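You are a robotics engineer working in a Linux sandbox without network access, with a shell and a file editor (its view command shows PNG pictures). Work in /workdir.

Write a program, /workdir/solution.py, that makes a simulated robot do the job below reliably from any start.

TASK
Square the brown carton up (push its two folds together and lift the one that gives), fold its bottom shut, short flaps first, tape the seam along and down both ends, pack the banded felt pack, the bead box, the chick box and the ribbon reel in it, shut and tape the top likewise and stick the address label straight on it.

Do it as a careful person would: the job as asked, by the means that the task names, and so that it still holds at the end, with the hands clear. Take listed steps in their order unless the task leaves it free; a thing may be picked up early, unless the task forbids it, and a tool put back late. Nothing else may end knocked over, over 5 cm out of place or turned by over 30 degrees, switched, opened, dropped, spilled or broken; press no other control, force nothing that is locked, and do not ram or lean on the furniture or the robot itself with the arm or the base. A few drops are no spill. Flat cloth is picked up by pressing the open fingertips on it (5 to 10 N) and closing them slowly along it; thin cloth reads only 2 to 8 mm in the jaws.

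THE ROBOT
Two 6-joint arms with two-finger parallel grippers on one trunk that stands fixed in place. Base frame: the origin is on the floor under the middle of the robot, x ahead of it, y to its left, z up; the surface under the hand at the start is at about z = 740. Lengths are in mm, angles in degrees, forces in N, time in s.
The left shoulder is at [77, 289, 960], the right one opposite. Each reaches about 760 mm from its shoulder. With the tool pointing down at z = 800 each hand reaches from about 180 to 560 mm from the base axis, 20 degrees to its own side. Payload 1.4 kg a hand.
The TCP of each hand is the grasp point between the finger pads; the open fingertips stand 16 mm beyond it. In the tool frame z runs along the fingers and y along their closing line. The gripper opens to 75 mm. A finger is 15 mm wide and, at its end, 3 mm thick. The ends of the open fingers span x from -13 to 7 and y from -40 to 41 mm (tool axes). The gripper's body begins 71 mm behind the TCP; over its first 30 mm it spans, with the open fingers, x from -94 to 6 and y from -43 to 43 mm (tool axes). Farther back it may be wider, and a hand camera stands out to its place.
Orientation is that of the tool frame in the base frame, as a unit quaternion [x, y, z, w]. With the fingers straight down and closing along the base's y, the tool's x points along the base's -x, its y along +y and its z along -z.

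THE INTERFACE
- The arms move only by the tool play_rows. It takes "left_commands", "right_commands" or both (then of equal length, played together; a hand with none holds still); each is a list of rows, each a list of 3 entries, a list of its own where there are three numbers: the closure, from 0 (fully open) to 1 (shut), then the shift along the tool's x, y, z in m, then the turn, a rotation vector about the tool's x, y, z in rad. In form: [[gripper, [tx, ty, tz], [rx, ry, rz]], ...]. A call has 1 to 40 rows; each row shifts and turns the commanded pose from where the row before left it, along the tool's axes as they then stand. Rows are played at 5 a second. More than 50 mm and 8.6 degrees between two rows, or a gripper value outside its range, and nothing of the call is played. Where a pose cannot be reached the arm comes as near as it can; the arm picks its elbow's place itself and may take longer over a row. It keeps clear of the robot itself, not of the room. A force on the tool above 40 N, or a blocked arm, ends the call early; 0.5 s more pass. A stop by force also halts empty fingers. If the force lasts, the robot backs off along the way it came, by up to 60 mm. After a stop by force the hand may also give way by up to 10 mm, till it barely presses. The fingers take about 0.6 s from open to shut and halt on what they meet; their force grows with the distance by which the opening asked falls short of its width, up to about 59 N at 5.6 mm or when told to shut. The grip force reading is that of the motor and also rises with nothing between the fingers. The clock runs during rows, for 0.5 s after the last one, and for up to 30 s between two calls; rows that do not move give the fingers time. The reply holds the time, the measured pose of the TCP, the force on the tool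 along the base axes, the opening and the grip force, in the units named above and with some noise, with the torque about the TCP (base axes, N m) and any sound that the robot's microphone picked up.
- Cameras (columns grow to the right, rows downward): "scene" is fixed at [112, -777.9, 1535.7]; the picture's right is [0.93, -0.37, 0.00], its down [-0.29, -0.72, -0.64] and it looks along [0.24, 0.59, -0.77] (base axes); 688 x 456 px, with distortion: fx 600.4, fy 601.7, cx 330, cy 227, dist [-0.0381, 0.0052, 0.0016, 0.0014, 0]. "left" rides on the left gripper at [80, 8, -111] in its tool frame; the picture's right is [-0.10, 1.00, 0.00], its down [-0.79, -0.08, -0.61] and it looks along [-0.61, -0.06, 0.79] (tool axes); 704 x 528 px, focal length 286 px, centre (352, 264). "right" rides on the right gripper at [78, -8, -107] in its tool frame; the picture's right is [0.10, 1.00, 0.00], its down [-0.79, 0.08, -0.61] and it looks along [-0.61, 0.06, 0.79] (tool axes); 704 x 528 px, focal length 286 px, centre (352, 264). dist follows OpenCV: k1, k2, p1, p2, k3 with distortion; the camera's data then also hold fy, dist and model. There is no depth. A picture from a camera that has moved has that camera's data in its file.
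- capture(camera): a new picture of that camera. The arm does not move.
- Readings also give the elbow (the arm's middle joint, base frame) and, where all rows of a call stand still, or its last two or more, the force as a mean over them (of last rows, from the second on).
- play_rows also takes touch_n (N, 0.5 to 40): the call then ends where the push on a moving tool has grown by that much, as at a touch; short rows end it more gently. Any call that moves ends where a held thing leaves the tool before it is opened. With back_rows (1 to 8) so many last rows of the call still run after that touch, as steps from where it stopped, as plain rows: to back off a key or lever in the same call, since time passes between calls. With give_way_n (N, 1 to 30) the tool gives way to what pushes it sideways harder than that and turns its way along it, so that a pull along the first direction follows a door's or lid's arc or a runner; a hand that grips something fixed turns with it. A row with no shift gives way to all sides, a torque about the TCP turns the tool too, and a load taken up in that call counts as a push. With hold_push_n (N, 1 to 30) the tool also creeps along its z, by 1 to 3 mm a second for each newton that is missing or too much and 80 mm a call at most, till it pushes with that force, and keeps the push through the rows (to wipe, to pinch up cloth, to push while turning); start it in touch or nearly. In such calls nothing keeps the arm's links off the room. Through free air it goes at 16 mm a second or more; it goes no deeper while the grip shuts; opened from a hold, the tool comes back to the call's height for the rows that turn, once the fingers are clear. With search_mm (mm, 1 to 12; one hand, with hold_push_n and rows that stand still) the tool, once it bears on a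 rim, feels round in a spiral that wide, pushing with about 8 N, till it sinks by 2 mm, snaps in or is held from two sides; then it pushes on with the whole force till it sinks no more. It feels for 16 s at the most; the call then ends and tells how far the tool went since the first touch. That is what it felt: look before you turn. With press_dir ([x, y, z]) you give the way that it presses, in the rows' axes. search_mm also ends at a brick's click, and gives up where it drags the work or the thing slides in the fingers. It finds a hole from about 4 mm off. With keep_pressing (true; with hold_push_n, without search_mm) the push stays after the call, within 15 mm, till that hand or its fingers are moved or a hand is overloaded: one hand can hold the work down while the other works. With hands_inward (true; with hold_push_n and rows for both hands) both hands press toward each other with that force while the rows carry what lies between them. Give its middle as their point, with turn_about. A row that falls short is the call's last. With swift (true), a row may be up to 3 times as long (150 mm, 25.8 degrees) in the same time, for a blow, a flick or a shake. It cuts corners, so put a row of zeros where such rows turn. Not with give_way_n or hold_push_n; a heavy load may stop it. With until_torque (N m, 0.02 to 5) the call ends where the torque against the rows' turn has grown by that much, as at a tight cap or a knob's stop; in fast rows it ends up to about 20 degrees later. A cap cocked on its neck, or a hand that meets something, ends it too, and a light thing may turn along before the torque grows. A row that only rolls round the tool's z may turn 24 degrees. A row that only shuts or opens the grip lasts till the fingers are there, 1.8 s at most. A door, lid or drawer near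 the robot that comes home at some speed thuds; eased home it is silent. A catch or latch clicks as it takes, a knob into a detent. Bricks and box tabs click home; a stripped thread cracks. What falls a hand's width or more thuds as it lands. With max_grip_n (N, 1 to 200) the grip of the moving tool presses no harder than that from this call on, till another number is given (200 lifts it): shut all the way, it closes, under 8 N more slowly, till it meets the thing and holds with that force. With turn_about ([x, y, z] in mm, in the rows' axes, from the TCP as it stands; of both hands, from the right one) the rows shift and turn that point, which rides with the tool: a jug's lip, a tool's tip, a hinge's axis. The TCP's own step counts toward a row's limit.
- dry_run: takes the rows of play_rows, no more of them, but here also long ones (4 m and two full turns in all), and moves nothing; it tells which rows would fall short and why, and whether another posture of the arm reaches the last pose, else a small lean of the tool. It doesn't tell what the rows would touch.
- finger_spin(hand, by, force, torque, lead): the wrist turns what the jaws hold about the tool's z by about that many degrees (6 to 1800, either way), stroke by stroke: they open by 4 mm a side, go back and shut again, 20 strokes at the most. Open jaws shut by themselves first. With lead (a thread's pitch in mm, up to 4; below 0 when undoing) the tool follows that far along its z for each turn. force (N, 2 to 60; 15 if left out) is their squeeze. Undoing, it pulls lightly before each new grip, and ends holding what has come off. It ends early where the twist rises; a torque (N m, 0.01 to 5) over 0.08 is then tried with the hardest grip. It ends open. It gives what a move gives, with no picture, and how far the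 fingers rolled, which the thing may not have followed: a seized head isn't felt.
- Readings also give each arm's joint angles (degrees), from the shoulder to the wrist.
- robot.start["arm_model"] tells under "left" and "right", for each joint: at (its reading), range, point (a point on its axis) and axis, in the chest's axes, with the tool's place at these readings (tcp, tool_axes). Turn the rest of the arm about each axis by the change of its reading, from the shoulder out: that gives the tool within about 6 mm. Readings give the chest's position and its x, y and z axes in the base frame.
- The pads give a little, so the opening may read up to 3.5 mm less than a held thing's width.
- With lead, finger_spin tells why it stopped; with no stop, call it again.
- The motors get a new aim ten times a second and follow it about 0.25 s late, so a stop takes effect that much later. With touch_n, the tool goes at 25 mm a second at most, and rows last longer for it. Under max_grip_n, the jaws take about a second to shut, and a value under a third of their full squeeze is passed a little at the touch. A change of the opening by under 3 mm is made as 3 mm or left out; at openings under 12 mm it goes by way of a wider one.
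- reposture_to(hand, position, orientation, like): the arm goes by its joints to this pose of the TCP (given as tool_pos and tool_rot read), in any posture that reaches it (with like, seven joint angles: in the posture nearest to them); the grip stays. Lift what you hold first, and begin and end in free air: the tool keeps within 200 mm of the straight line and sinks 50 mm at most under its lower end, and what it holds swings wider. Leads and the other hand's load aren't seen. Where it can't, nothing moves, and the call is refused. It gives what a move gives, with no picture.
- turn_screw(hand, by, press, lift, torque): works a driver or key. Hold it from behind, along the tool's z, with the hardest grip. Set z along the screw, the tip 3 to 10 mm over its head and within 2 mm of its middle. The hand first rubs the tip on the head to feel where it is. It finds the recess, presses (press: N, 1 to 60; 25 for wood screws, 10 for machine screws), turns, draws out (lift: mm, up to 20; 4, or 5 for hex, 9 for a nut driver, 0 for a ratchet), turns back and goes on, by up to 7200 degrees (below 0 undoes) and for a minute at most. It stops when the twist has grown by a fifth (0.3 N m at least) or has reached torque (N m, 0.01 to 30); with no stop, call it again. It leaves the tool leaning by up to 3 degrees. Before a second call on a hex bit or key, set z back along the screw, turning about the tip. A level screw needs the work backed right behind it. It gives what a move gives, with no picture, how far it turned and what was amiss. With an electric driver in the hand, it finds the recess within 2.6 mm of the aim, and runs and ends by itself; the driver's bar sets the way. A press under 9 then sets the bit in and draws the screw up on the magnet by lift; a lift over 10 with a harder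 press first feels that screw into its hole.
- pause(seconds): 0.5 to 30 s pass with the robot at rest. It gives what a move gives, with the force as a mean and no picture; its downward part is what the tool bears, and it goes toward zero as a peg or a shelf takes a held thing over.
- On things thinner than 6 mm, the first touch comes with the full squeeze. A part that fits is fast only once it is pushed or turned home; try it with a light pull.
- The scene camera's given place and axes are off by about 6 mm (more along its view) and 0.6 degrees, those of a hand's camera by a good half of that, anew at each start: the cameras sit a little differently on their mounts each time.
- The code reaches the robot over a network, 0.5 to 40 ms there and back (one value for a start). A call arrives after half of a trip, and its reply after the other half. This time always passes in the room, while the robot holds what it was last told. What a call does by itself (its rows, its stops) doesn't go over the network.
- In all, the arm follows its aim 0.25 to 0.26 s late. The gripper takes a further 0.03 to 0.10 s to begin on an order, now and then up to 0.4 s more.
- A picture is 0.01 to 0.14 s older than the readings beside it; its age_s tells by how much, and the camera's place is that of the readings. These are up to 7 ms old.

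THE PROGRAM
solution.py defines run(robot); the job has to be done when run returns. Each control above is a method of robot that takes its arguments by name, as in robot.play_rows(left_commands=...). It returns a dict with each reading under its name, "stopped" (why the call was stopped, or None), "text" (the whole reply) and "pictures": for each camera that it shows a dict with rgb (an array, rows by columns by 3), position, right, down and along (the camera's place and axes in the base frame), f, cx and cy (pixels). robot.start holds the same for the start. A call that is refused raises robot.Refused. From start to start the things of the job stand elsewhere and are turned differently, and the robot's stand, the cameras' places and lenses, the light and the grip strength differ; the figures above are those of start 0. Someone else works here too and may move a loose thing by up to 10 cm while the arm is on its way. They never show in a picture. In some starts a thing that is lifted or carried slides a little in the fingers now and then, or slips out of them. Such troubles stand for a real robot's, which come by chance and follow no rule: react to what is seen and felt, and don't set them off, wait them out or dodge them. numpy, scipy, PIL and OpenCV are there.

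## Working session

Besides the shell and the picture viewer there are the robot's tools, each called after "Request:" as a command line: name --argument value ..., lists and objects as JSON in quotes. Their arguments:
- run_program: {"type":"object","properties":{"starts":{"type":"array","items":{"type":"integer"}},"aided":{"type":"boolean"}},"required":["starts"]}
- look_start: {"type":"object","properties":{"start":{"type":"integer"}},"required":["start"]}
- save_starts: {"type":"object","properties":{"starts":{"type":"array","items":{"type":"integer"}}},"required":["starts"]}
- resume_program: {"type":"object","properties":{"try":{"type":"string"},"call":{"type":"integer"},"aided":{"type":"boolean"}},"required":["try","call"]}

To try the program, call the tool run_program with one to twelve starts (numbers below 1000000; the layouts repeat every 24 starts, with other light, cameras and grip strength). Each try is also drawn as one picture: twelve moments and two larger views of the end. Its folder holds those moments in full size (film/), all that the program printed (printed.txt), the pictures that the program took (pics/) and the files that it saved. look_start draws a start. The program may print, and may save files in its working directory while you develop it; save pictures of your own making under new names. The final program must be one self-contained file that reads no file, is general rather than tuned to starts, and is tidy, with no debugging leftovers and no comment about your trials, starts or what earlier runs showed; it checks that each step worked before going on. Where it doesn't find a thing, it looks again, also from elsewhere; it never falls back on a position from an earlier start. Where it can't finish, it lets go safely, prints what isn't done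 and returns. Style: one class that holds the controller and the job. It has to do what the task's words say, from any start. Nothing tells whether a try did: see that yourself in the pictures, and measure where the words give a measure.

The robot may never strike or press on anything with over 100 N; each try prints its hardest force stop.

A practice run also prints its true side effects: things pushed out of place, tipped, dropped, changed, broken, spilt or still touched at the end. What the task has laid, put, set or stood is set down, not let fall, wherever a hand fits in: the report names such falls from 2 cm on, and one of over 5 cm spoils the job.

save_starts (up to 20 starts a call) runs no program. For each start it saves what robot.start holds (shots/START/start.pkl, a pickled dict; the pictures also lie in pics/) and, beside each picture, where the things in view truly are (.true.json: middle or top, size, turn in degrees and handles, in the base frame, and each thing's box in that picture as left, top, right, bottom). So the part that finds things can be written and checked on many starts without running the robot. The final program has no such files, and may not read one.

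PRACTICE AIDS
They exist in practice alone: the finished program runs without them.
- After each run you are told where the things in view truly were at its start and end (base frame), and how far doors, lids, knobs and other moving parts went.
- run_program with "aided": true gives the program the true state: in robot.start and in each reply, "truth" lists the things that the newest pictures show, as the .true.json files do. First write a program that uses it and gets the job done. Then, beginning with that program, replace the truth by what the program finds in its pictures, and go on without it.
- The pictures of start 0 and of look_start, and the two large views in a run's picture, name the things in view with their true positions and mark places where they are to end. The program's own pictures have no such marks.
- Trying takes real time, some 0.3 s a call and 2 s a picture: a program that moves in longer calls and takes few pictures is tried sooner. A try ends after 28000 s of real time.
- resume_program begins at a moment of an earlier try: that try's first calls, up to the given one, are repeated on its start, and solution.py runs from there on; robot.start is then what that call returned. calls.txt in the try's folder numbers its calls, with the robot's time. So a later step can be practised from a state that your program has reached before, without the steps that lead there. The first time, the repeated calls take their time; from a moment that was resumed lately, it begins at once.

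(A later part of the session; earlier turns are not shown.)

```bash
cd /workdir; cat src/50_turn.py src/20_carton.py; cat x3.py | head -120
```

```text
    # ------------------------------------------------------------------ turning the carton

    def flight(self, start, goal, roll, ends, size):
        """Poses (share of the way, centre, axes) in which the carton goes clear of the table, rolling about its x."""
        (centre, axes), (end_centre, end_axes) = start, goal
        swing = Rotation.from_matrix(end_axes @ (axes @ turn(X, roll)).T).as_rotvec()
        path = [(share, centre + (end_centre - centre) * share,
                 Rotation.from_rotvec(swing * share).as_matrix() @ axes @ turn(X, roll * share))
                for share in np.linspace(0, 1, 3 + int(abs(roll) / 18))]
        lifts = [TABLE + 20 - lowest_point(whole_carton(box, ends, size)) for _, *box in path]
        return [(share, c + Z * lift, a) for lift, (share, c, a) in zip(lifts, path)]

    def plan_stand(self, hand, start, goal, ends, size, bend=28.0):
        """A way on which one hand takes the lying carton by its upper near flap and stands it up.

        The hand comes from above, so the jaws first bend the flap up; the carton follows as it is lifted.
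        """
        centre, axes = start
        hinge = vec(0, CARD / 2 - size[1], -HALF_HEIGHT)
        tilted = axes @ turn(X, -bend)
        taken = centre + axes @ hinge - tilted @ hinge, tilted
        slant, side, along = combinations(range(-72, 73, 6), (1, -1), (-30, -15, 0, 15, 30))
        fingers = times(cos(slant), Z) + times(sin(slant), X)
        grip = frame(fingers, times(side, np.cross(Y, fingers)))
        point = hinge - (FLAP - 12) * Z + times(along, X)
        steps = ([(taken[0] + rise * Z, tilted, back, start) for rise, back in ((-18, 60), (-16, -12), (6, -12))]
                 + [(c, a, 0, (c, a)) for _, c, a in self.flight(taken, goal, bend - 90, ends, size)]
                 + [(goal[0] - 3 * Z, goal[1], 0, goal), (*goal, 50, goal)])
        knots = [dict(place=c + apply(a, point - back * fingers), axes=a @ grip, dislike=np.abs(along) / 60,
                      blocks=self.surroundings("carton") + tube(box, hinge, ends, size)) for c, a, back, box in steps]
        return self.plan(hand, knots, 0 * Z, 64, PARKED, rigid=True)

    def take_flap(self, hand):
        self.hold(hand, "flap")
        if not 0.8 < self.jaws(hand, 0) < 8:
            raise Trouble("the fingers missed the flap")

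    def stand_up(self, goal, ends, size):
        """Stand the lying carton up; its poses go with the size, which tells whether it lies lengthwise or crosswise."""
        twist = turn(Z, -90 * (size is CROSSWISE))
        ways = self.approach("carton", lambda: self.best_hand(
            lambda hand: self.plan_stand(hand, (self.box[0], self.box[1] @ twist), goal, ends, size)))
        (hand, way), = ways.items()
        last = len(way["q"]) - 1
        self.follow(ways, [1, 2])
        self.take_flap(hand)
        self.expect(upright(goal[0], goal[1] @ twist.T), OPEN, self.bends[1:5])
        self.follow(ways, range(3, last), mm=12, deg=4)
        self.let_go(hand, 30)
        self.follow(ways, [last], mm=12)
        self.locate("carton")

    def plan_squeeze(self, start, path, spot, squeeze):
        """Ways on which the fingertips hold the tall carton by its long walls while it goes through some poses.

        The poses are crosswise, each with the weight that a hand bears. The fingers hold only with their ends, so they
        have to point nearly straight at the walls.
        """
        steps = ([(*start, 0, gap, force) for gap, force in ((18, 0), (3, 0), (0, squeeze))] + [(*pose, 0, squeeze) for pose in path]
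                 + [(*path[-1], gap, 0) for gap in (3, 28)])
        knots = {hand: [] for hand in SIDE}
        for centre, axes, weight, gap, force in steps:
            blocks = self.surroundings("carton") + [whole_carton((centre, axes), (FLAP, 40), CROSSWISE + 40 * Y)]
            for hand in SIDE:
                out = -SIDE[hand] * axes[:, 0]
                knot = press_knot(centre + out * (CROSSWISE[0] + gap) + axes @ spot, out, force, blocks,
                                  ATTITUDES[ATTITUDES[:, :, 2] @ out < -cos(36)])
                knots[hand].append({**knot, "force": knot["force"] + weight * Z, "dislike": 8 * knot["dislike"]})
        return self.plan_both("squeeze the carton", {hand: dict(knots=knots[hand], point=TIP, opening=0, touching=True) for hand in SIDE})

    def lay_down(self):
        """Both hands lift the carton left of its middle, so that it turns by its own weight, and set it on its right end."""
        self.bring(self.work, WORK_AZIMUTH + 2)
        start = crosswise(self.box)

        def planner(azimuth):
            goal = lying(start[0][:2] + 40 * X[:2], azimuth, CROSSWISE)
            path = [(*pose, 0.5) for _, *pose in self.flight(start, goal, -90, (FLAP, 2), CROSSWISE)]
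            return goal, self.plan_squeeze(start, path + [(goal[0] - 2 * Z, goal[1], 0)], vec(0, -55, -5), 8)

        goal, ways = first_way(planner, (80, 70, 90, 60))
        self.approach("carton", lambda: ways)
        self.expect((goal[0], goal[1] @ turn(Z, 90)), SHUT, OPEN)
        self.follow(ways, range(1, len(ways["left"]["q"])), mm=8, deg=3.5)
        self.locate("carton")

    # ------------------------------------------------------------------ sliding the standing carton

    def plan_shift(self, hand, poses):
        """A way on which one hand takes the carton by a flap that stands up, and slides it; a function gives its poses."""
        folds = dict(zip(FLAPS, self.bends[1:5]))
        slant, side = combinations(range(-60, 61, 6), (1, -1))
        knots = []
        for share, back in [(0, 65), (0, 0), (0.33, 0), (0.67, 0), (1, 0), (1, 65)]:
            box, places, tools = poses(share), [], []
            for name in (name for name in FLAPS if folds[name] < 30):
                point, normal = on_flap(box, name, folds[name], FLAP - 14, off=0)
                fingers = times(cos(slant), unit(crease(box, name)[0] - point)) + times(sin(slant), np.cross(Z, crease(box, name)[1]))
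                places.append(point - back * fingers)
                tools.append(frame(fingers, times(side, np.cross(normal, fingers))))
            knots.append(dict(place=np.vstack(places), axes=np.vstack(tools), dislike=np.tile(np.abs(slant) / 40, len(tools)),
                              blocks=self.surroundings("carton") + open_carton(box, folds)))
        return self.plan(hand, knots, 0 * Z, 40, PARKED, rigid=True)

    def shift(self, place, swing):
        """Slide the carton to a place and turn it: by a flap if one stands up, else by its walls or on its top."""
        centre, axes = self.box

        def poses(share, height=0.0):
            return centre + share * vec(*place - centre[:2], 0) + height * Z, turn(Z, share * swing) @ axes

        if min(self.bends[1:5]) < 30:
            ways = self.approach("carton", lambda: self.best_hand(lambda hand: self.plan_shift(hand, poses)))
            hand, = ways
            self.settle(hand, ways[hand]["q"][1])
            self.take_flap(hand)
            self.follow(ways, [2, 3, 4], mm=10)
            self.let_go(hand, 40)
            self.follow(ways, [5], mm=15)
        elif min(self.bends[5:]) < 30:
            path = [(*crosswise(poses(share)), 0) for share in (0.33, 0.67, 1)]
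            ways = first_way(lambda along: self.plan_squeeze(crosswise(self.box), path, vec(0, along, -10), 5), (-30, 0, -60, 30))
            self.follow(self.approach("carton", lambda: ways), range(1, 8))
        else:
            self.follow(self.approach("carton", lambda: self.plan_drag(
                lambda share: poses(share, HALF_HEIGHT + CARD / 2), TOP_ARMS, 11, 75)), range(1, 8))
        self.expect(poses(1), self.bends[1:5], self.bends[5:], self.bends[0])
        self.locate("carton")

    def bring(self, place, azimuth):
        """Bring the carton toward a place unless it is near enough; where the hands found no way it has to be nearer."""
        for _ in range(3):
            centre, axes = self.box
            swing = (azimuth - arctan(axes[1, 0], axes[0, 0]) + 90) % 180 - 90
            if max(np.linalg.norm(place - centre[:2]) / 28, abs(swing) / 10) > (0.4 if self.cramped else 1):
                with suppress(NoWay):
                    first_way(lambda share: self.shift(centre[:2] + share * (place - centre[:2]), share * swing), (1, 0.5))


TIP = vec(-0.5, 0, 16)
ATTITUDES = attitudes()
OUTSIDE = vec(HALF_LENGTH + CARD, HALF_WIDTH + CARD, HALF_HEIGHT)
GAUGE_LEAN = 24.0
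GAUGE = {hand: fold / sin(GAUGE_LEAN) - 6 for hand, fold in (("left", 4.0), ("right", 9.2))}
GAUGE_TIP = {hand: vec(-3, -SIDE[hand] * (GAUGE[hand] / 2 + 3), 16) for hand in SIDE}
CROSSWISE = OUTSIDE[[1, 0, 2]]
OPEN, SHUT = (0, 0, 0, 0), (90, 90, 90, 90)

# Where the arms work best: on the flat carton, on its bottom, on its top, and as they pack it.
FLAT_PLACE, SLIDE = vec(400, -130, -90), 65.0
WORK, TOP_WORK, WORK_AZIMUTH, PACKING = vec(425, -100), vec(445, -100), 141.0, vec(410, -265, 170)
LAG = vec(11, -9)  # by so much a carton that hangs from its flap trails the hand
TOP_ARMS = [vec(x, y, 0) for x, y in ((90, 22), (90, -22))]
DRAG_ARMS = [vec(x, y, 0) for x, y in ((160, 0), (155, 95), (155, -95), (85, 100), (85, -100))]
FLAPS = {"right": (0, 1), "left": (0, -1), "far": (1, 1), "near": (1, -1)}


def upright(centre, axes):
    """The pose of a standing carton, with z up and x along its seam to the right."""
    return centre, frame(Z, axes[:, 0] * np.sign(axes[:, 0] @ (X - Y)))


def crosswise(box):
    """The same pose, with x across the seam."""
    return box[0], box[1] @ turn(Z, -90)


def crease(box, name):
    """The middle of an upper flap's crease, the way out of its wall and its half length."""
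    (centre, axes), (axis, sign) = box, FLAPS[name]
    out = sign * axes[:, axis]
    return (centre + out * (OUTSIDE[axis] - CARD / 2) + Z * (SHORT_CREASE, HALF_HEIGHT)[axis], out,
            (HALF_WIDTH, HALF_LENGTH)[axis])


def on_flap(box, name, deg, radius, along=0.0, off=CARD / 2):
    """A point on the outside of an upper flap that is folded in by an angle, and the flap's normal."""
    middle, out, _ = crease(box, name)
    normal = cos(deg) * out + sin(deg) * Z
    return middle + radius * (cos(deg) * Z - sin(deg) * out) + off * normal + along * np.cross(Z, out), normal


def open_carton(box, folds):
    """Blocks for the walls of a standing carton and for those upper flaps whose angles are given."""
    blocks = []
    for name in FLAPS:
        middle, out, half = crease(box, name)
        blocks.append((vec(*middle[:2], (middle[2] + TABLE) / 2), frame(Z, out), vec(CARD / 2, half, (middle[2] - TABLE) / 2)))
        if name in folds:
            point, normal = on_flap(box, name, folds[name], FLAP / 2, off=0)
            blocks.append((point, frame(unit(point - middle), normal), vec(CARD / 2, half, FLAP / 2)))
    return blocks


def whole_carton(box, ends, size=OUTSIDE):
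    """One block round a carton whose flaps stand out by so much at its two ends."""
    (centre, axes), (below, above) = box, ends
    return centre + axes[:, 2] * (above - below) / 2, axes, size + Z * (above + below) / 2


def tube(box, hinge, ends, size):
    """Blocks for a carton whose flaps stand out at its ends, without the flap at the hinge."""
    (centre, axes), out = box, -(HALF_HEIGHT + FLAP / 2) * Z
    flaps = [(out + side * (size[0] - CARD / 2) * X, vec(CARD / 2, size[1], FLAP / 2)) for side in (1, -1)]
    flaps += [(out - hinge[1] * Y, vec(size[0], CARD / 2, FLAP / 2))]
    return [(centre + axes @ middle, axes, half) for middle, half in flaps] + [whole_carton(box, (0, ends[1]), size)]


def lowest_point(block):
    return block[0][2] - np.abs(block[1][2]) @ block[2]


def press_knot(point, normal, force, blocks, axes=ATTITUDES):
    """A knot at which the shut fingertips push on a face; they hold best with their ends or narrow sides."""
    local = apply(np.swapaxes(axes, -1, -2), normal)
    dislike = (1 + local[..., 2]) / 2 + 4 * np.maximum(np.abs(local[..., 1]) - 0.3, 0)
    return dict(place=point + times(np.abs(local) @ vec(7.5, 3, 0), normal), axes=axes, force=-force * normal,
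                blocks=blocks, dislike=np.where(local[..., 2] > 0.15, np.inf, dislike))


def hook_knot(box, name, deg, radius, force, blocks, opening, along=0.0, rise=0.0):
    """A knot at which the jaws straddle a flap's edge and the outer finger's pad pushes the flap."""
    point, normal = on_flap(box, name, deg, radius, along)
    out = crease(box, name)[1]
    tilt, lean, swivel, side = combinations(range(-40, 51, 8), range(-60, 61, 10), (-20, -10, 0, 10, 20), (1, -1))
    across = np.cross(Z, out)
    fingers = times(cos(lean), -times(cos(tilt), Z) - times(sin(tilt), out)) + times(sin(lean), across)
    axes = frame(fingers, times(side, across)) @ turn(Z, swivel)
    inward = axes[:, :, 1] * -np.sign(axes[:, :, 1] @ out)[:, None]
    local = apply(np.swapaxes(axes, 1, 2), normal)
    place = point + rise * Z + inward * opening / 2 + times(7.5 * np.abs(local[:, 0]), normal)
    slant = tilt + max(deg, 0)
    dislike = (swivel / 20) ** 2 + (lean / 60) ** 2 + (np.maximum(slant - 100, 0) / 25) ** 2
    return dict(place=place, axes=axes, force=-force * normal, blocks=blocks,
                dislike=np.where((slant >= 0) & (slant < 145), dislike, np.inf))


def fold_knot(box, name, deg, radius, force, blocks):
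    """A knot at which the shut fingertips push a flap from above, where the arm is stiffest."""
    axes = ATTITUDES[ATTITUDES[:, 2, 2] < -cos(55)]
    knot = press_knot(*on_flap(box, name, deg, radius), force, blocks, axes)
    return {**knot, "dislike": 5 * (1 + axes[:, 2, 2])}


def pinch_knot(box, name, inward, depth, force, blocks):
    """A knot at which the jaws straddle an end wall and its folded flap, off the middle, where the hand has room."""
    middle, out, _ = crease(box, name)
    tilts = (0,) if depth >= 0 else (-16, -8, 0, 8, 16)
    tilt, lean, side, along = combinations(tilts, (-16, -8, 0, 8, 16), (1, -1), (5, 15, 25, 35))
    across = times(side, np.cross(Z, out))
    fingers = times(sin(lean), across) + times(sin(tilt), out) - times(cos(lean) * cos(tilt), Z)
    return dict(place=middle - inward * out - depth * Z + times(along, across), force=-force * Z, blocks=blocks,
                axes=frame(fingers, across), dislike=(np.abs(lean) + np.abs(tilt)) / 20)


def standing(place, azimuth, height):
    """The pose of a carton that stands with its z down and its x to the right at this azimuth."""
    along = -heading(azimuth)
    return vec(*place, TABLE + height), np.column_stack([along, np.cross(-Z, along), -Z])


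def lying(place, azimuth, size=OUTSIDE):
    """The pose of a carton on its side, with its z away from the robot."""
    along = -heading(azimuth)
    return vec(*place, TABLE + size[1]), np.column_stack([along, -Z, np.cross(Z, along)])
from dev import *
def rep(g,W):
    for h,w in W.items():
        R=g.pose(h,w['q'])[1]; print('  ',h,'cost %.1f'%w['cost'],'margin %.0f'%margin(w['aims']).min(),'z',f2(R[0,:,2]),f2(R[-1,:,2]),'x',f2(R[0,:,0]),f2(R[-1,:,0]),'steps',f0(angle_between(R[1:],R[:-1])))
def errs(g,W,k): return ' '.join(f0(g.pose(h,None,TIP)[0]-g.pose(h,W[h]['q'][k],TIP)[0])+f1(g.push(h,TIP)) for h in W)
def stand(x,y,az,z=864): return A(x,y,z),frame(Z,-heading(az))
def carry(g,start,goal,roll,ends,fine=True):
    t=time.time(); W=g.plan_carry(start,goal,roll,ends); rep(g,W); print('plan %.1f s'%(time.time()-t))
    g.arrive(W,g.surroundings()+[whole_carton(start,ends)]); n=len(W['left']['q'])
    for ks in ([[1,2]]+[[k] for k in range(3,n-2)]+[[n-2,n-1]] if fine else [list(range(1,n))]):
        g.follow(W,ks,mm=10,deg=3.5); c,B=g.true_box(); print(*[f0(B.T@(g.pose(h,None,TIP)[0]-c)) for h in SIDE],errs(g,W,ks[-1]),end=''); g.show()
def why(g,hand,knots,point,opening,beside=None,touching=False,rigid=False):
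    "which knots have no pose, and the best margins"
    able=True
    for i,k in enumerate(knots):
        q=g.solve(hand,k['place'],k['axes'],point).reshape(-1,6); room=np.minimum(margin(q),margin(g.loaded(hand,q,k.get('force',0*Z),point))); room=np.where(np.isfinite(k.get('dislike',0)+room),room,-99)
        ok=room>1.5; gap=np.full(len(q),-99.); ag=gap.copy()
        if ok.any():
            gap[ok]=g.clearance(hand,q[ok],k['blocks'],opening,touching)
            if beside is not None: ag[ok]=g.arms_gap(hand,q[ok],beside['q'][i] if isinstance(beside,dict) else beside,opening)
        fin=(gap>0)&((ag>ARMS_APART) if beside is not None else True); able=able&fin if rigid else fin
        print('   knot',i,'reach',ok.sum(),'free',(gap>0).sum(),'apart',fin.sum(),'rigid',able.sum(),'margin %.0f gap %.0f arms %.0f'%(room.max(),gap.max(),ag[gap>0].max() if (gap>0).any() else -99),f0(q[room.argmax()]))
def explain(g):
    "make plan print why it fails"
    old=g.plan
    def plan(hand,knots,point,opening,beside=None,rigid=False,touching=False):
        w=old(hand,knots,point,opening,beside,rigid,touching)
        if w is None: print(' no way',hand); why(g,hand,knots,point,opening,beside,touching,rigid)
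        return w
    g.plan=plan
def fold(g,box,names,steps,others,mock=False,fine=True,watch=30,w=30,along={},back=True):
    "steps: (deg, r, force, rise)"
    K={h:[hook_knot(box,names[h],d,r,f,g.surroundings()+open_carton(box,others),w,along.get(h,0),up) for d,r,f,up in steps] for h in names}
    t=time.time(); W=g.plan_both('fold',{h:dict(knots=K[h],point=TIP,opening=w,touching=True) for h in SIDE}) if len(names)==2 else {h:g.plan_one(h,'fold',K[h],TIP,w,touching=True) for h in names}
    W={h:W[h] for h in SIDE if h in W}; rep(g,W); print('plan %.1f s'%(time.time()-t))
    g.arrive(W,g.surroundings()+open_carton(box,{**{n:0 for n in FLAPS},**others})); n=len(steps)
    for ks in ([[k] for k in range(1,n)] if fine else [list(range(1,n))]):
        g.follow(W,ks); k=ks[-1]; print(steps[k][0],errs(g,W,k),end=''); c,B=g.show()
        if not mock and (np.linalg.norm(c-box[0])>watch or abs(B[:,0]@box[1][:,1])>.25): return False
    return True
SHORT={'left':'left','right':'right'}; LONG={'left':'far','right':'near'}
def press(g,box,names,steps,others,mock=False,watch=30,w=0):
    "steps: (deg, r, force)"
    K={h:[fold_knot(box,names[h],d,r,f,g.surroundings()+open_carton(box,{**others,**{n:max(d,0) for n in names.values()}})) for d,r,f in steps] for h in names}
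    t=time.time(); W=g.plan_both('fold',{h:dict(knots=K[h],point=TIP,opening=w,touching=True) for h in SIDE})
    W={h:W[h] for h in SIDE if h in W}; rep(g,W); print('plan %.1f s'%(time.time()-t))
    g.arrive(W,g.surroundings()+open_carton(box,{**{n:0 for n in FLAPS},**others})); n=len(steps)
    for k in g.track(W,range(1,n)):
        print(steps[k][0],errs(g,W,k),end=''); c,B=g.show()
        if not mock and (np.linalg.norm(c-box[0])>watch or abs(B[:,0]@box[1][:,1])>.25): return None
    return W
def look(g,hand,target,dist=260,name=None,dirs=None,blocks=None):
    cam=A(80,0,-111); view=apply(ATTITUDES,unit(A(-.12,0,1)))
    w=g.plan_one(hand,'look',[dict(place=target-dist*view,axes=ATTITUDES,blocks=blocks or g.surroundings(),dislike=0 if dirs is None else 30*(1-view@unit(dirs)))],cam,g.opening[hand])
    g.travel({hand:w['q'][0]},blocks=blocks); return g.snap(hand,name)
def cross(b): return upright(b[0],b[1][:,[1,0,2]])
def lie(g,name=None,crosswise=False):
    "truth of a lying carton in lying() axes"
    c,B=g.show(name); z=B[:,2]*np.sign(B[0,2]); y=B[:,0 if crosswise else 1]; y=-y*np.sign(y[2]); return c,np.column_stack([np.cross(y,z),y,z])
def loud(g):
    old=g.arrive
    def arrive(W,*a):
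        if all('cost' in w for w in W.values()): rep(g,W)
        old(W,*a)
    g.arrive=arrive
def inspect(g,name='i'):
    "dev: pictures of both ends and the top of the carton"
    c,B=g.box; x=B[:,0]; I=[]
    for hand,t,d,dist in(('right',c+x*113,-x-.75*Z,210),('left',c-x*113,x-.9*Z,200),('left',c+48*Z,-Z-.1*Y,230)):
        try:
            g.park(OTHER[hand]); I.append(look(g,hand,t,dist,None,d)['rgb'][...,::-1])
        except Trouble as e: print('inspect',e)
    if INRUN and I: cv2.imwrite(name+'.png',np.hstack(I))
def log_roll(g,hook=None):
    old=g.roll
    def roll(lane,along,height,tilt,*a,**k):
        if hook: hook(old,lane,along,height,tilt,a,k)
        m=old(lane,along,height,tilt,*a,**k); c,B=lane['box']; p=g.pose('right',None,g.gun_in_hand[0])[0]
        g.say('%4d %3d %3d'%(along,height,tilt),'at',f1(B.T@(p-c)),'F',f1(lane['force']),'sh',f0(lane['shift']),g.reading['heard']); return m
    g.roll=roll
```

```bash
cd /workdir; cat drv_all.py; grep -n "def go" -A32 dev.py x3.py x4.py | head -60; sed -n '/step 6/,$p' runs/105_start19/log.txt | cut -c1-200 | head -60
```

```text
import sys; sys.path.insert(0,'/workdir')
from x3 import *
@guarded
def run(robot):
    g=Dev(robot,None,at=1) if robot else Blind(1); go(g)
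dev.py:159:    def goods(s):
dev.py-160-        c,B=upright(*s.true_box())
dev.py-161-        s.say(*['%s %s %.0f%s;'%(n.split()[-2],f0(B.T@(A(*t['centre'])-c)+Z*(c[2]-740)),t['yaw']-arctan(B[1,0],B[0,0]),'' if n in s.fresh else '(old)') for n,t in s.T.items() if n.replace('banded ','') in GOODS])
dev.py-162-    def true_things(s):
dev.py-163-        for n,t in s.T.items():
dev.py-164-            if 'size' in t and 'centre' in t and 'carton' not in n and 'label' not in n and 'gun' not in n: s.blocks[n.replace('banded ','')]=(A(*t['centre']),turn(Z,t['yaw']),A(*t['size'])/2)
dev.py-165-        if 'address label' in s.T:
dev.py-166-            t=s.T['address label']; R=turn(Z,t['yaw']); s.blocks['feeder']=(A(*t['centre'][:2],778)+R@A(0,15,0),R,A(60,72,40))
dev.py-167-def guarded(f):
dev.py-168-    def run(robot):
dev.py-169-        try: f(robot)
dev.py-170-        except Exception as e: print('FAIL',repr(e),[(f.name,f.lineno) for f in traceback.extract_tb(e.__traceback__)][3:])
dev.py-171-    return run
dev.py-172-
dev.py-173-def truth_places(k):
dev.py-174-    "places of a layout from the survey fits or the true files"
dev.py-175-    import json
dev.py-176-    f=glob.glob('/workdir/st/lay%d.pk'%k)
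dev.py-177-    if f: return pickle.load(open(f[0],'rb'))
dev.py-178-    f=glob.glob('/workdir/runs/08[34]_start%d/fit.pk'%k)
dev.py-179-    if f: E,R,_,inl=pickle.load(open(f[0],'rb')); return E,R,inl
dev.py-180-class Blind(Dev):
dev.py-181-    "mock with known places"
dev.py-182-    def __init__(s,k): super().__init__(None,None,at=k%24); s.k=k; s.verbose=False
dev.py-183-    def survey(s,V):
dev.py-184-        E,R,s.inland=truth_places(s.k); s.calibration=dict(E); s.error=dict(E)
dev.py-185-        for n,p in R.items(): s.note(n,p)
dev.py-186-        return {}
dev.py:187:def go(g,first=0,last=99):
dev.py-188-    for i,f in list(enumerate(g.steps()))[first:last]:
dev.py-189-        t=time.process_time(); g.achieve(*f); g.dirty=True; g.save(); g.say('== step',i,f[0],'cpu %.0f'%(time.process_time()-t))
--
x4.py:57:    def go(s,x,z,t,n=None,N=0,gain=.8,mm=6,add=0*Z,learn=True):
x4.py-58-        "n: into the surface"
x4.py-59-        g=s.g; p=A(x,0,z)+s.off; F=s.F+add
x4.py-60-        if n is not None: F=F+n*(N-F@n)
x4.py-61-        g.play({'right':[s.aim(p,t,F)]},mm=mm); e=p-s.where()
x4.py-62-        J=g.jacobian('right',g.angles('right'),s.o)@s.B; C=1000*J.T@(J/STIFFNESS[:,None]); true=F+np.linalg.solve(C,e)
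x4.py-63-        s.F=F+gain*(true-F)
x4.py-64-        if n is not None and learn: s.off=s.off-n*(e@n)
x4.py-65-        gun_rep(g,'%4d %3d'%(x,z),s.box); print('         true',f1(true),'off',f0(s.off),'gap %.0f'%g.arms_gap('left',g.angles('left'),g.angles('right')))
154 317.8 == step 6 fold the bottom's long flaps cpu 3
157 325.9    fit gun 1 x1 0.98 [687 -431 44] d [-2 -1 -0]
164 332.7 gun iou 0.904 area 31547 33539 shift [-5.2 -5.8] true [-10 2 -2]
166 336.3    fit carton 1 x1 0.92 [419 -96 -0 2 90 90 43 45 -2 -1 0 0] d [-0 -0 -0]
174 353.1 gun iou 0.728 area 31547 40400 shift [-12.8 -21.4] true [-0 3 5]
Trouble while trying to tape the bottom: the tape gun has slid in the fingers.
183 375.4    fit carton 2 x1 0.86 [415 -89 0 2 90 90 90 90 -1 0 1 0] d [-5 7 0]
183 375.4    fit carton 2 x8 0.86 [414 -88 0 1 90 90 90 90 -1 1 2 0] d [-5 7 0]
183 375.4    fit carton 2 x1 0.96 [415 -89 0 3 90 90 56 54 -1 -1 0 0] d [-4 6 0]
183 375.4 BOX [412 -98 864] az139  bbf:53 fbf:53 lbf:89 rbf:89 rw:88
186 384.8    fit gun 1 x1 0.97 [685 -432 44] d [-1 0 -0]
193 391.4 gun iou 0.899 area 31154 32708 shift [-5.4 -5.7] true [-9 2 -3]
195 394.9    fit carton 1 x1 0.90 [415 -90 -0 3 90 90 53 53 -1 -1 0 0] d [-0 -0 -0]
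203 411.0 gun iou 0.701 area 31154 40603 shift [-14.9 -23.8] true [-1 4 4]
Trouble while trying to tape the bottom: the tape gun has slid in the fingers.
212 433.2    fit carton 2 x1 0.85 [410 -81 -0 2 90 90 90 90 -1 1 2 0] d [-6 8 -0]
212 433.2    fit carton 2 x8 0.85 [410 -81 -0 2 90 90 90 90 -1 1 1 0] d [-6 8 -0]
212 433.2    fit carton 2 x1 0.96 [411 -82 -0 3 90 90 57 54 -1 -1 0 0] d [-5 8 -0]
212 433.2 BOX [407 -90 864] az138  bbf:53 btf:1 fbf:53 lbf:89 rbf:89 rw:88
215 442.6    fit gun 1 x1 0.97 [684 -432 44] d [-2 0 -0]
222 449.1 gun iou 0.904 area 31295 33370 shift [-5.4 -6.1] true [-10 2 -4]
224 452.7    fit carton 1 x1 0.91 [410 -82 -1 4 90 90 53 53 -1 -1 0 0] d [-1 -0 -1]
232 469.4 gun iou 0.721 area 31295 40543 shift [-13.4 -22.2] true [-1 4 4]
Trouble while trying to tape the bottom: the tape gun has slid in the fingers.
241 492.7    fit carton 2 x1 0.88 [402 -75 -0 2 90 90 90 90 -0 1 1 0] d [-8 7 -0]
241 492.7    fit carton 2 x8 0.88 [402 -75 -0 2 90 90 90 90 -0 1 1 0] d [-8 7 -0]
241 492.7    fit carton 2 x1 0.96 [403 -75 0 2 90 90 56 56 -0 0 0 0] d [-7 6 0]
241 492.7 BOX [401 -84 864] az139  bbf:53 fbf:53 lbf:89 rbf:89 rw:88
244 500.1    fit carton 2 x1 0.94 [405 -77 -1 4 90 90 53 54 -0 -0 -0 0] d [2 -2 -1]
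248 510.6    fit carton 2 x1 0.96 [420 -91 5 3 90 90 56 55 -1 -1 1 -1] d [-5 9 5]
248 510.6 BOX [416 -99 864] az145  bbf:53 fbf:53 lbf:89 rbf:89 rw:87
251 519.0    fit gun 1 x1 0.98 [685 -432 44] d [-0 1 -0]
258 525.6 gun iou 0.914 area 32147 33481 shift [-4.0 -2.9] true [-10 2 -3]
260 529.2    fit carton 1 x1 0.92 [420 -92 -0 3 90 90 53 53 -1 -1 1 -1] d [-0 -0 -0]
268 546.0 gun iou 0.731 area 32147 41637 shift [-11.4 -20.7] true [-2 2 4]
Trouble while trying to tape the bottom: the tape gun has slid in the fingers.
277 568.5    fit carton 2 x1 0.83 [413 -82 -0 1 90 90 90 90 -0 1 1 -1] d [-6 9 -0]
277 568.5    fit carton 2 x8 0.83 [414 -82 -0 2 90 90 90 90 -0 0 1 -1] d [-6 9 -0]
277 568.5    fit carton 2 x1 0.95 [415 -83 -0 3 90 90 56 54 -1 -1 1 -1] d [-5 9 -0]
277 568.5 BOX [411 -91 864] az144  bbf:53 fbf:53 lbf:89 rbf:89 rw:88
280 577.9    fit gun 1 x1 0.97 [685 -432 44] d [-1 0 0]
287 584.6 gun iou 0.904 area 31449 33214 shift [-4.2 -5.7] true [-9 2 -3]
289 588.1    fit carton 1 x1 0.92 [414 -83 -0 3 90 90 53 53 -1 -1 1 -1] d [-1 -0 -0]
297 604.5 gun iou 0.712 area 31449 40287 shift [-14.6 -22.7] true [0 3 5]
Trouble while trying to tape the bottom: the tape gun has slid in the fingers.
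306 627.7    fit carton 2 x1 0.87 [406 -73 0 1 90 90 90 90 -1 3 1 -1] d [-8 9 0]
306 627.7    fit carton 2 x8 0.87 [407 -73 -0 1 90 90 90 90 -0 3 1 -1] d [-8 9 -0]
306 627.7    fit carton 2 x1 0.96 [408 -75 0 3 90 90 57 54 -1 0 1 -1] d [-6 8 0]
306 627.7 BOX [405 -84 864] az145  bbf:53 fbf:53 ftf:1 lbf:89 rbf:89 rw:87
FAIL Trouble('5 attempts to tape the bottom have failed') [('achieve', 2154)]
```

```bash
cd /workdir; sed -n '/step 6/,/step 7/p' runs/105_start21/log.txt | cut -c1-220 | head -70
```

```text
154 333.7 == step 6 fold the bottom's long flaps cpu 3
157 342.6    fit gun 1 x1 0.98 [552 -580 23] d [-0 -1 -0]
164 349.1 gun iou 0.982 area 43156 43221 shift [-0.5 0.6] true [-4 -1 -2]
166 353.9    fit carton 1 x1 0.86 [425 -92 -1 0 90 90 41 44 -0 -0 1 -2] d [-1 -1 -1]
174 371.5 gun iou 0.941 area 43156 42330 shift [-5.2 0.8] true [-2 -3 1]
  !! 193  {'heard': 'rip, rip'}
Trouble while trying to tape the bottom: the tape gun ran off the seam.
  !! 207  {'heard': 'snap'}
214 448.6    fit carton 2 x1 0.96 [426 -92 -0 1 90 90 90 90 -0 -1 1 -3] d [0 -1 -0]
214 448.6 BOX [421 -94 864] az142  bbf:90 fbf:90 lbf:90 rbf:90 rw:88
217 457.5    fit gun 1 x1 0.98 [552 -580 24] d [0 -2 0]
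224 464.1 gun iou 0.985 area 43234 43011 shift [-1.1 0.3] true [-4 -2 -2]
226 467.6    fit carton 1 x1 0.88 [426 -92 -0 1 90 90 90 90 -0 -1 1 -3] d [-0 -0 -0]
234 484.3 gun iou 0.937 area 43234 42439 shift [-4.2 1.0] true [-2 -2 3]
  !! 253  {'heard': 'rip, rip'}
Trouble while trying to tape the bottom: the tape gun ran off the seam.
  !! 267  {'heard': 'snap'}
274 561.4    fit carton 2 x1 0.96 [425 -92 0 1 90 90 90 90 -0 -0 1 -3] d [-1 0 0]
274 561.4 BOX [421 -95 864] az142  bbf:90 fbf:90 lbf:90 rbf:90 rw:88
277 570.5    fit gun 1 x1 0.98 [552 -578 23] d [1 -0 0]
284 577.2 gun iou 0.987 area 44622 44382 shift [-1.2 -0.0] true [-3 -1 -1]
286 580.7    fit carton 1 x1 0.88 [425 -93 -0 1 90 90 90 90 -0 -0 1 -3] d [-0 -1 -0]
294 597.3 gun iou 0.940 area 44622 43811 shift [-5.1 0.5] true [-3 -2 3]
  !! 313  {'heard': 'rip, rip'}
Trouble while trying to tape the bottom: the tape gun ran off the seam.
  !! 327  {'heard': 'snap'}
334 674.0    fit carton 2 x1 0.96 [425 -93 -0 1 90 90 90 90 -0 -1 1 -5] d [0 -0 -0]
334 674.0 BOX [421 -96 864] az142  bbf:90 fbf:90 lbf:90 rbf:90 rw:88
337 682.9    fit gun 1 x1 0.98 [550 -579 24] d [-1 -1 0]
344 689.6 gun iou 0.983 area 42786 42795 shift [-0.8 0.4] true [-4 0 -2]
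346 693.1    fit carton 1 x1 0.89 [425 -93 -0 1 90 90 90 90 -0 -1 1 -5] d [-0 -1 -0]
354 710.2 gun iou 0.937 area 42786 41932 shift [-5.1 0.5] true [-1 -2 3]
  !! 375  {'heard': 'rip, rip'}
  !! 392  {'heard': 'snap'}
403 798.6    fit carton 2 x1 0.95 [432 -98 3 0 90 90 90 90 0 1 3 -4] d [6 -5 3]
403 798.6 BOX [430 -100 864] az145  bbf:90 fbf:90 lbf:90 rbf:90 rw:89
403 798.6 == step 7 tape the bottom cpu 18
```

```bash
cd /workdir; grep -n "def check_gun" -A14 dev.py; grep -h "gun iou" runs/10[145]_*/log.txt | awk '{$1="";$2="";print}' | awk 'NR%2==1' | cut -c1-90 | sort | uniq | awk 'NR%3==0' | head -14; ls runs/105_start19/ | head -5; ls runs/105_start19/*.pkl | sed 's/.*\///' | tr '\n' ' ' | cut -c1-900; cat vw.py | head -30
```

```text
146:    def check_gun(s):
147-        if isinstance(s.robot,Mock): return
148-        try: super().check_gun()
149-        finally:
150-            p=s.reading['pictures']['right']; m=View('right',s.angles('right'),p,s.white['right']).mask('gun'); r=s.gun_sight
151-            P,R=s.pose('right',None,s.gun_in_hand[0]); G=R@s.gun_in_hand[1]; t=s.T['red tape gun']
152-            s.say('gun iou %.3f area %d %d shift'%((m&r).sum()/(m|r).sum(),r.sum(),m.sum()),f1(np.argwhere(m).mean(0)-np.argwhere(r).mean(0)) if m.any() else '', 'true',f0(G.T@(A(*t['centre'])-P)-A(-141.5,49.5,0)))
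153-    def glance(s,name,hands): return True if isinstance(s.robot,Mock) else super().glance(name,hands)
154-    def locate(s,name):
155-        if isinstance(s.robot,Mock): s.overview(s.corners(name).mean(0)); return
156-        try: return super().locate(name)
157-        finally:
158-            if name=='carton' and s.T: s.show(); print('          skew %.0f'%s.true_skew()) if abs(s.true_skew())>3 else 0
159-    def goods(s):
160-        c,B=upright(*s.true_box())
  gun iou 0.721 area 31295 40543 shift [-13.4 -22.2] true [-1 4 4]
  gun iou 0.850 area 38511 41766 shift [-5.7 -7.6] true [3 -6 10]
  gun iou 0.907 area 43200 41819 shift [-8.0 -0.7] true [5 5 7]
  gun iou 0.916 area 40214 39681 shift [-3.8 1.3] true [0 6 2]
  gun iou 0.927 area 39554 39149 shift [-3.6 -0.0] true [3 -11 13]
  gun iou 0.936 area 39513 39215 shift [-4.2 -0.4] true [2 -10 15]
  gun iou 0.939 area 45863 45201 shift [-3.5 0.7] true [-1 10 -3]
  gun iou 0.979 area 43110 43036 shift [-0.6 0.4] true [-9 -6 -2]
calls.txt
film
film.png
log.txt
pics
v003.pkl v005.pkl v007.pkl v009.pkl v011.pkl v013.pkl v015.pkl v017.pkl v019.pkl v022.pkl v024.pkl v026.pkl v028.pkl v030.pkl v032.pkl v034.pkl v036.pkl v038.pkl v041.pkl v049.pkl v052.pkl v066.pkl v067.pkl v071.pkl v072.pkl v074.pkl v075.pkl v092.pkl v093.pkl v096.pkl v103.pkl v104.pkl v106.pkl v107.pkl v120.pkl v121.pkl v123.pkl v124.pkl v135.pkl v136.pkl v138.pkl v139.pkl v153.pkl v154.pkl v157.pkl v162.pkl v164.pkl v166.pkl v174.pkl v182.pkl v183.pkl v186.pkl v191.pkl v193.pkl v195.pkl v203.pkl v211.pkl v212.pkl v215.pkl v220.pkl v222.pkl v224.pkl v232.pkl v240.pkl v241.pkl v243.pkl v244.pkl v247.pkl v248.pkl v251.pkl v256.pkl v258.pkl v260.pkl v268.pkl v276.pkl v277.pkl v280.pkl v285.pkl v287.pkl v289.pkl v297.pkl v305.pkl v306.pkl 
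"vw.py RUN START call call ... : sheet of views with the present models drawn"
import sys; sys.path.insert(0,'/workdir')
from per import *
d=glob.glob('/workdir/runs/%03d_start%s'%(int(sys.argv[1]),sys.argv[2]))[0]; I=[]
for c in sys.argv[3:]:
    c,*names=c.split(':'); c=int(c)
    D=pickle.load(open(d+'/v%03d.pkl'%c,'rb')); k=min(int(os.path.basename(f)[:-3]) for f in glob.glob(d+'/state/*.pk') if int(os.path.basename(f)[:-3])>=c+bool(names)*2 or f==max(glob.glob(d+'/state/*.pk'),key=lambda f:int(os.path.basename(f)[:-3])))
    g=Dev(None,None,at=1); g.__dict__.update(pickle.load(open(d+'/state/%d.pk'%k,'rb'))); v=View(D['hand'],D['q'],D['pic'],g.white[D['hand']])
    M={n.replace('_',' '):g.model(n.replace('_',' ')) for n in names}; im=draw(g,v,M,{n:(m['guess'],) for n,m in M.items()}); cv2.putText(im,str(c),(5,25),0,.8,(0,255,255),2); I.append(im)
sheet(I,min(len(I),3),scale=1 if len(I)<3 else .75)
```

```bash
cd /workdir; python3 vw.py 105 19 157 162 164 174 2>&1 | tail -3
```

```text
(no output)
```

View /workdir/v/s.png

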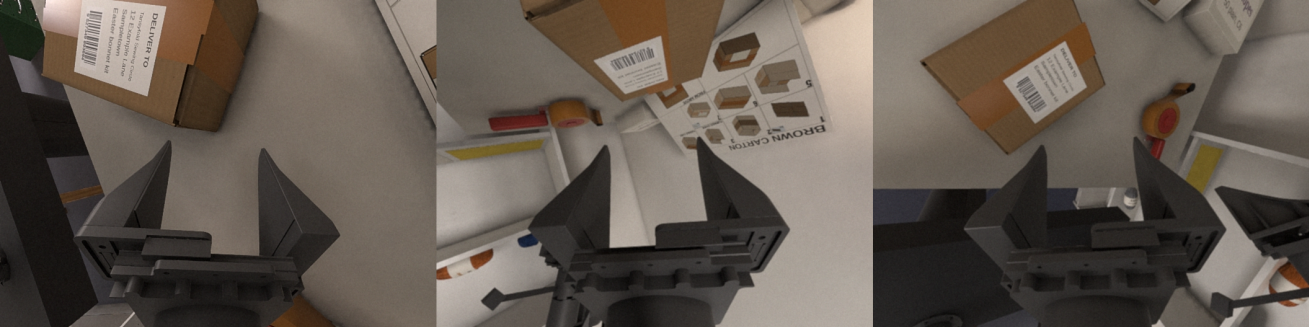

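```bash
cd /workdir; ls -lt v | head -4; grep -n "def sheet" -A6 per.py
```

```text
total 23800
-rw-r--r-- 1 agent agent  884885 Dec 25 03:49 o.png
-rw-r--r-- 1 agent agent  599590 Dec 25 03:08 s.png
-rw-r--r-- 1 agent agent  335124 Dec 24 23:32 p.png
37:def sheet(ims,cols,name='o',scale=1):
38-    ims=ims+[ims[0]*0]*(-len(ims)%cols); im=np.vstack([np.hstack(ims[i:i+cols]) for i in range(0,len(ims),cols)])
39-    cv2.imwrite('/workdir/v/%s.png'%name,cv2.resize(im,None,fx=scale,fy=scale,interpolation=cv2.INTER_AREA))
```

View /workdir/v/o.png

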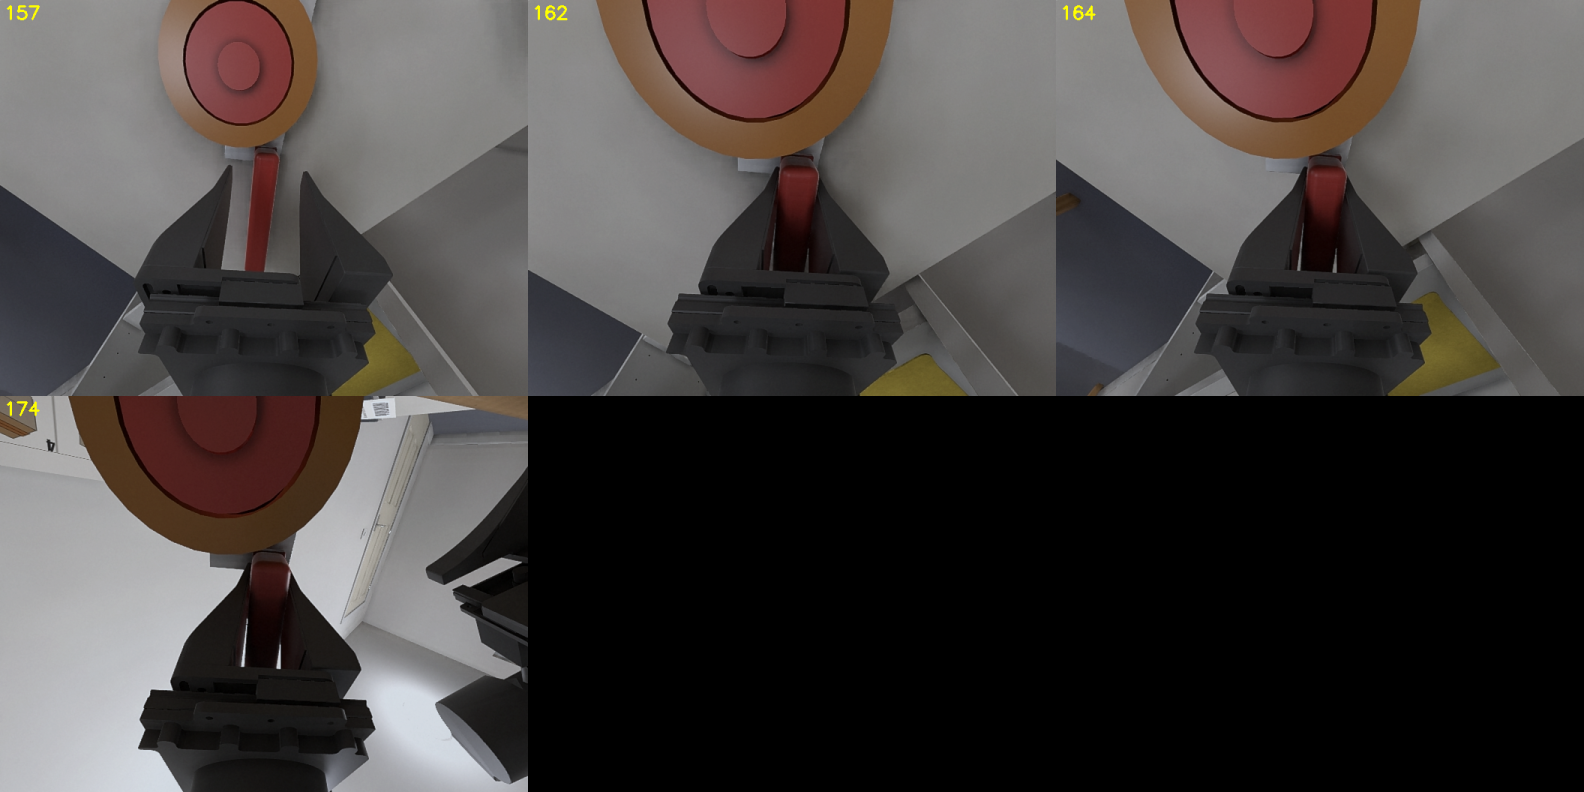

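```bash
cd /workdir; sed -n 175,210p runs/105_start21/calls.txt | cut -c1-200; sed -n 1,60p dev.py | cut -c1-220 | grep -n "class Dev" ; sed -n '/^class Dev/,/def check_gun/p' dev.py | cut -c1-200 | head -90
```

```text
175 373.5 s play_rows
176 374.6 s play_rows
177 375.7 s play_rows
178 377.1 s play_rows
179 378.6 s play_rows
180 379.9 s play_rows
181 381.2 s play_rows
182 382.3 s play_rows
183 383.3 s play_rows
184 384.2 s play_rows
185 385.0 s play_rows
186 386.3 s play_rows
187 387.9 s play_rows
188 389.2 s play_rows
189 390.5 s play_rows
190 393.4 s play_rows
191 396.6 s play_rows
192 398.7 s play_rows
193 400.8 s play_rows
194 402.9 s play_rows
195 405.1 s play_rows
196 407.0 s play_rows
197 408.3 s play_rows
198 411.4 s play_rows
199 415.3 s play_rows
200 416.3 s play_rows
201 417.4 s play_rows
202 418.6 s play_rows
203 419.5 s play_rows
204 420.9 s play_rows
205 422.2 s play_rows
206 424.5 s play_rows
207 428.0 s play_rows
208 436.9 s play_rows
209 439.4 s play_rows
210 441.4 s play_rows
36:class Dev(Packer):
class Dev(Packer):
    def __init__(s,robot,cal=None,at=None):
        "at=(run,call): resume"
        if robot is None:
            if isinstance(at,tuple): st=load_state(*at); robot=Mock(st['reading'])
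            else:
                import json; r=pickle.load(open('/workdir/shots/%d/start.pkl'%(at if at is not None else 1),'rb')); r['truth']=[t for j in glob.glob('/workdir/shots/%d/pics/*.true.json'%(at if at is n
        super().__init__(robot); s.T={}; s.calls=0; s.mem={}; s.verbose=True
        if isinstance(at,tuple):
            try: s.__dict__.update(load_state(*at))
            except IndexError:
                print('no state'); s.calls=at[1]
                for h in SIDE: s.opening[h]=s.reading[h+'_grip_width']
            s.reading=robot.start
            if s.gun_home is None and 'gun' in s.places: s.gun_home=s.places['gun']
            if 'holding' in s.__dict__: s.last_seen=s.box,s.bends; del s.holding
        for h,c in (cal or {}).items(): s.error[h]=s.calibration[h]=np.concatenate(c) if len(c)==3 else c
        if isinstance(robot,Mock): robot.P={h:forward(h,s.aim[h])[:2] for h in SIDE}
        s.heed(); s.dirty=False
    def heed(s):
        t=s.reading.get('truth') or []; s.T.update({x['name']:x for x in t}); s.fresh={x['name'] for x in t}
    def save(s):
        if INRUN and s.dirty:
            os.makedirs('state',exist_ok=True); d={k:v for k,v in s.__dict__.items() if k not in('robot','verbose','watch') and not callable(v)}; d['reading']={k:v for k,v in s.reading.items() if k!='
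            if 'after' in d: d['aim']={**d['aim'],**d.pop('after')}
            pickle.dump(d,open('state/%d.pk'%s.calls,'wb')); s.dirty=False
    def call(s,name,**kw):
        r=super().call(name,**kw); s.calls+=1; s.heed(); s.dirty=True
        extra={k:v for k,v in r.items() if not k.startswith(('left_','right_','chest','left joints','right joints','stopped')) and k not in('t','taken','text','truth','pictures','arm_model') and v}
        if extra.get('heard')=='rip': extra.pop('heard')
        if r.get('stopped') or extra: print('  !!',s.calls,(r.get('stopped') or '')[:200],extra)
        if name!='play_rows': s.save()
        return r
    def play(s,*a,**k):
        ok=super().play(*a,**k); s.save(); return ok
    def jaws(s,*a,**k):
        w=super().jaws(*a,**k); s.save(); return Any(w) if isinstance(s.robot,Mock) else w
    watch=False
    def follow(s,W,knots,*a,**k):
        knots=list(knots)
        for ks in([[n] for n in knots] if s.watch==2 else [knots]):
            super().follow(W,ks,*a,**k)
            if s.watch: print('k%d'%ks[-1],*[f0(s.pose(h,None,TIP)[0]-s.pose(h,W[h]['q'][ks[-1]],TIP)[0])+f0(s.push(h,TIP)) for h in SIDE if h in W],end=' '); s.show()
    def say(s,*a): print('%3d %5.1f'%(s.calls,s.reading['t']),*a)
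    def snap(s,cam,name=None):
        pic=s.call('capture',camera=cam)['pictures'][cam]; s.save()
        if name and INRUN: cv2.imwrite(name+'.png',pic['rgb'][...,::-1]); pickle.dump(dict(pic=pic,q={h:s.angles(h) for h in SIDE},truth=s.reading.get('truth')),open(name+'.pkl','wb'))
        return pic
    def flaps(s):
        return ' '.join('%s:%.0f'%(''.join(w[0] for w in n.split()[2:]),t['now']) for n,t in sorted(s.T.items()) if n in s.fresh and 'now' in t and abs(t['now'])>0.6 and 'back wall' not in n and 'left
    def true_box(s):
        T=s.T; th=[T[k]['now'] for k in('brown carton left wall','brown carton right wall') if k in s.fresh]; th=th[0] if th else 90
        ct,st=cos(th),sin(th); M=[];W=[]
        wall={'front':A(-75*ct,75*st+1.75,0),'back':A(75*ct,-75*st-1.75,0),'left':A(-110-1.75*st,-1.75*ct,0),'right':A(110+1.75*st,1.75*ct,0)}
        for k,p in wall.items():
            nm='brown carton' if k=='front' else 'brown carton %s wall'%k
            if nm in s.fresh: M.append(p); W.append(T[nm]['centre'])
            for end,sg in(('top',1),('bottom',-1)):
                nm='brown carton %s %s flap'%(k,end)
                if nm in s.fresh: M.append(p+Z*sg*(48 if k in('front','back') else 44.9)); W.append(T[nm]['pivot'])
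        if len(M)<3: return np.zeros(3),np.eye(3)
        M,W=np.array(M),np.array(W,float); R=Rotation.align_vectors(W-W.mean(0),M-M.mean(0))[0].as_matrix()
        return W.mean(0)-R@M.mean(0),R
    def true_skew(s):
        c,B=s.true_box(); U=upright(c,B)[1]; th=[s.T[k]['now'] for k in('brown carton left wall','brown carton right wall') if k in s.fresh]; th=th[0] if th else 90
        d=U.T@B@A(-cos(th),sin(th),0); return arctan(d[0]*np.sign(d[1]),abs(d[1]))
    def show(s,name=None,cam='scene'):
        if name is not None: s.snap(cam,name)
        c,B=s.true_box(); s.say('BOX',f0(c),'az%.0f'%(arctan(B[1,0],B[0,0])%180),'' if abs(B[2,2])>.9995 else 'x'+f2(B[:,0])+'z'+f2(B[:,2]),s.flaps()); return c,B
    def true_flat(s):
        t=s.T['brown carton']; return A(*t['centre'][:2],740),turn(Z,t['yaw'])
    def true_gun(s):
        t=s.T['red tape gun']; G=turn(Z,t['yaw']); return A(*t['centre'])+G@A(141.5,-49.5,0),G
    def roll(s,lane,along,height,tilt,*a,**k):
        if isinstance(s.robot,Mock): lane['force']=0*Z; lane['shift']=0*Z
        miss=0*Z
        try: miss=super().roll(lane,along,height,tilt,*a,**k)
        except Trouble as e:
            if not(isinstance(s.robot,Mock) and 'ran off' in str(e)): raise
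        if s.watch:
            c,B=upright(*s.true_box()); B=B*A(-1,-1,1); p,R=s.pose('right',None,s.gun_in_hand[0]); G=R@s.gun_in_hand[1]; Gb=B.T@G
            slip=f0(G.T@(A(*s.T['red tape gun']['centre'])-p)-A(-141.5,49.5,0)) if 'red tape gun' in s.fresh else '?'
            s.say('%4d %3d %3d'%(along,height,tilt),'at',f0(B.T@(p-c)),'tau%.0f'%arctan(Gb[0,0],-Gb[2,0]),'F',f1(lane['force']),'sh',f0(lane['shift']),'slip',slip,'box',f0(B.T@(c-lane['box'][0])),'%.0
        if isinstance(s.robot,Mock): lane['heard'].append('snap' if along>120 and tilt>-41 else 'rip'); miss=0*Z
        return miss
    def view(s,hand):
        v=super().view(hand); s.save()
        if INRUN: pickle.dump(dict(pic=s.reading['pictures'][hand],hand=hand,q=s.angles(hand),truth=s.reading.get('truth')),open('v%03d.pkl'%s.calls,'wb')) if s.keep else 0
        return v
    keep=True
```

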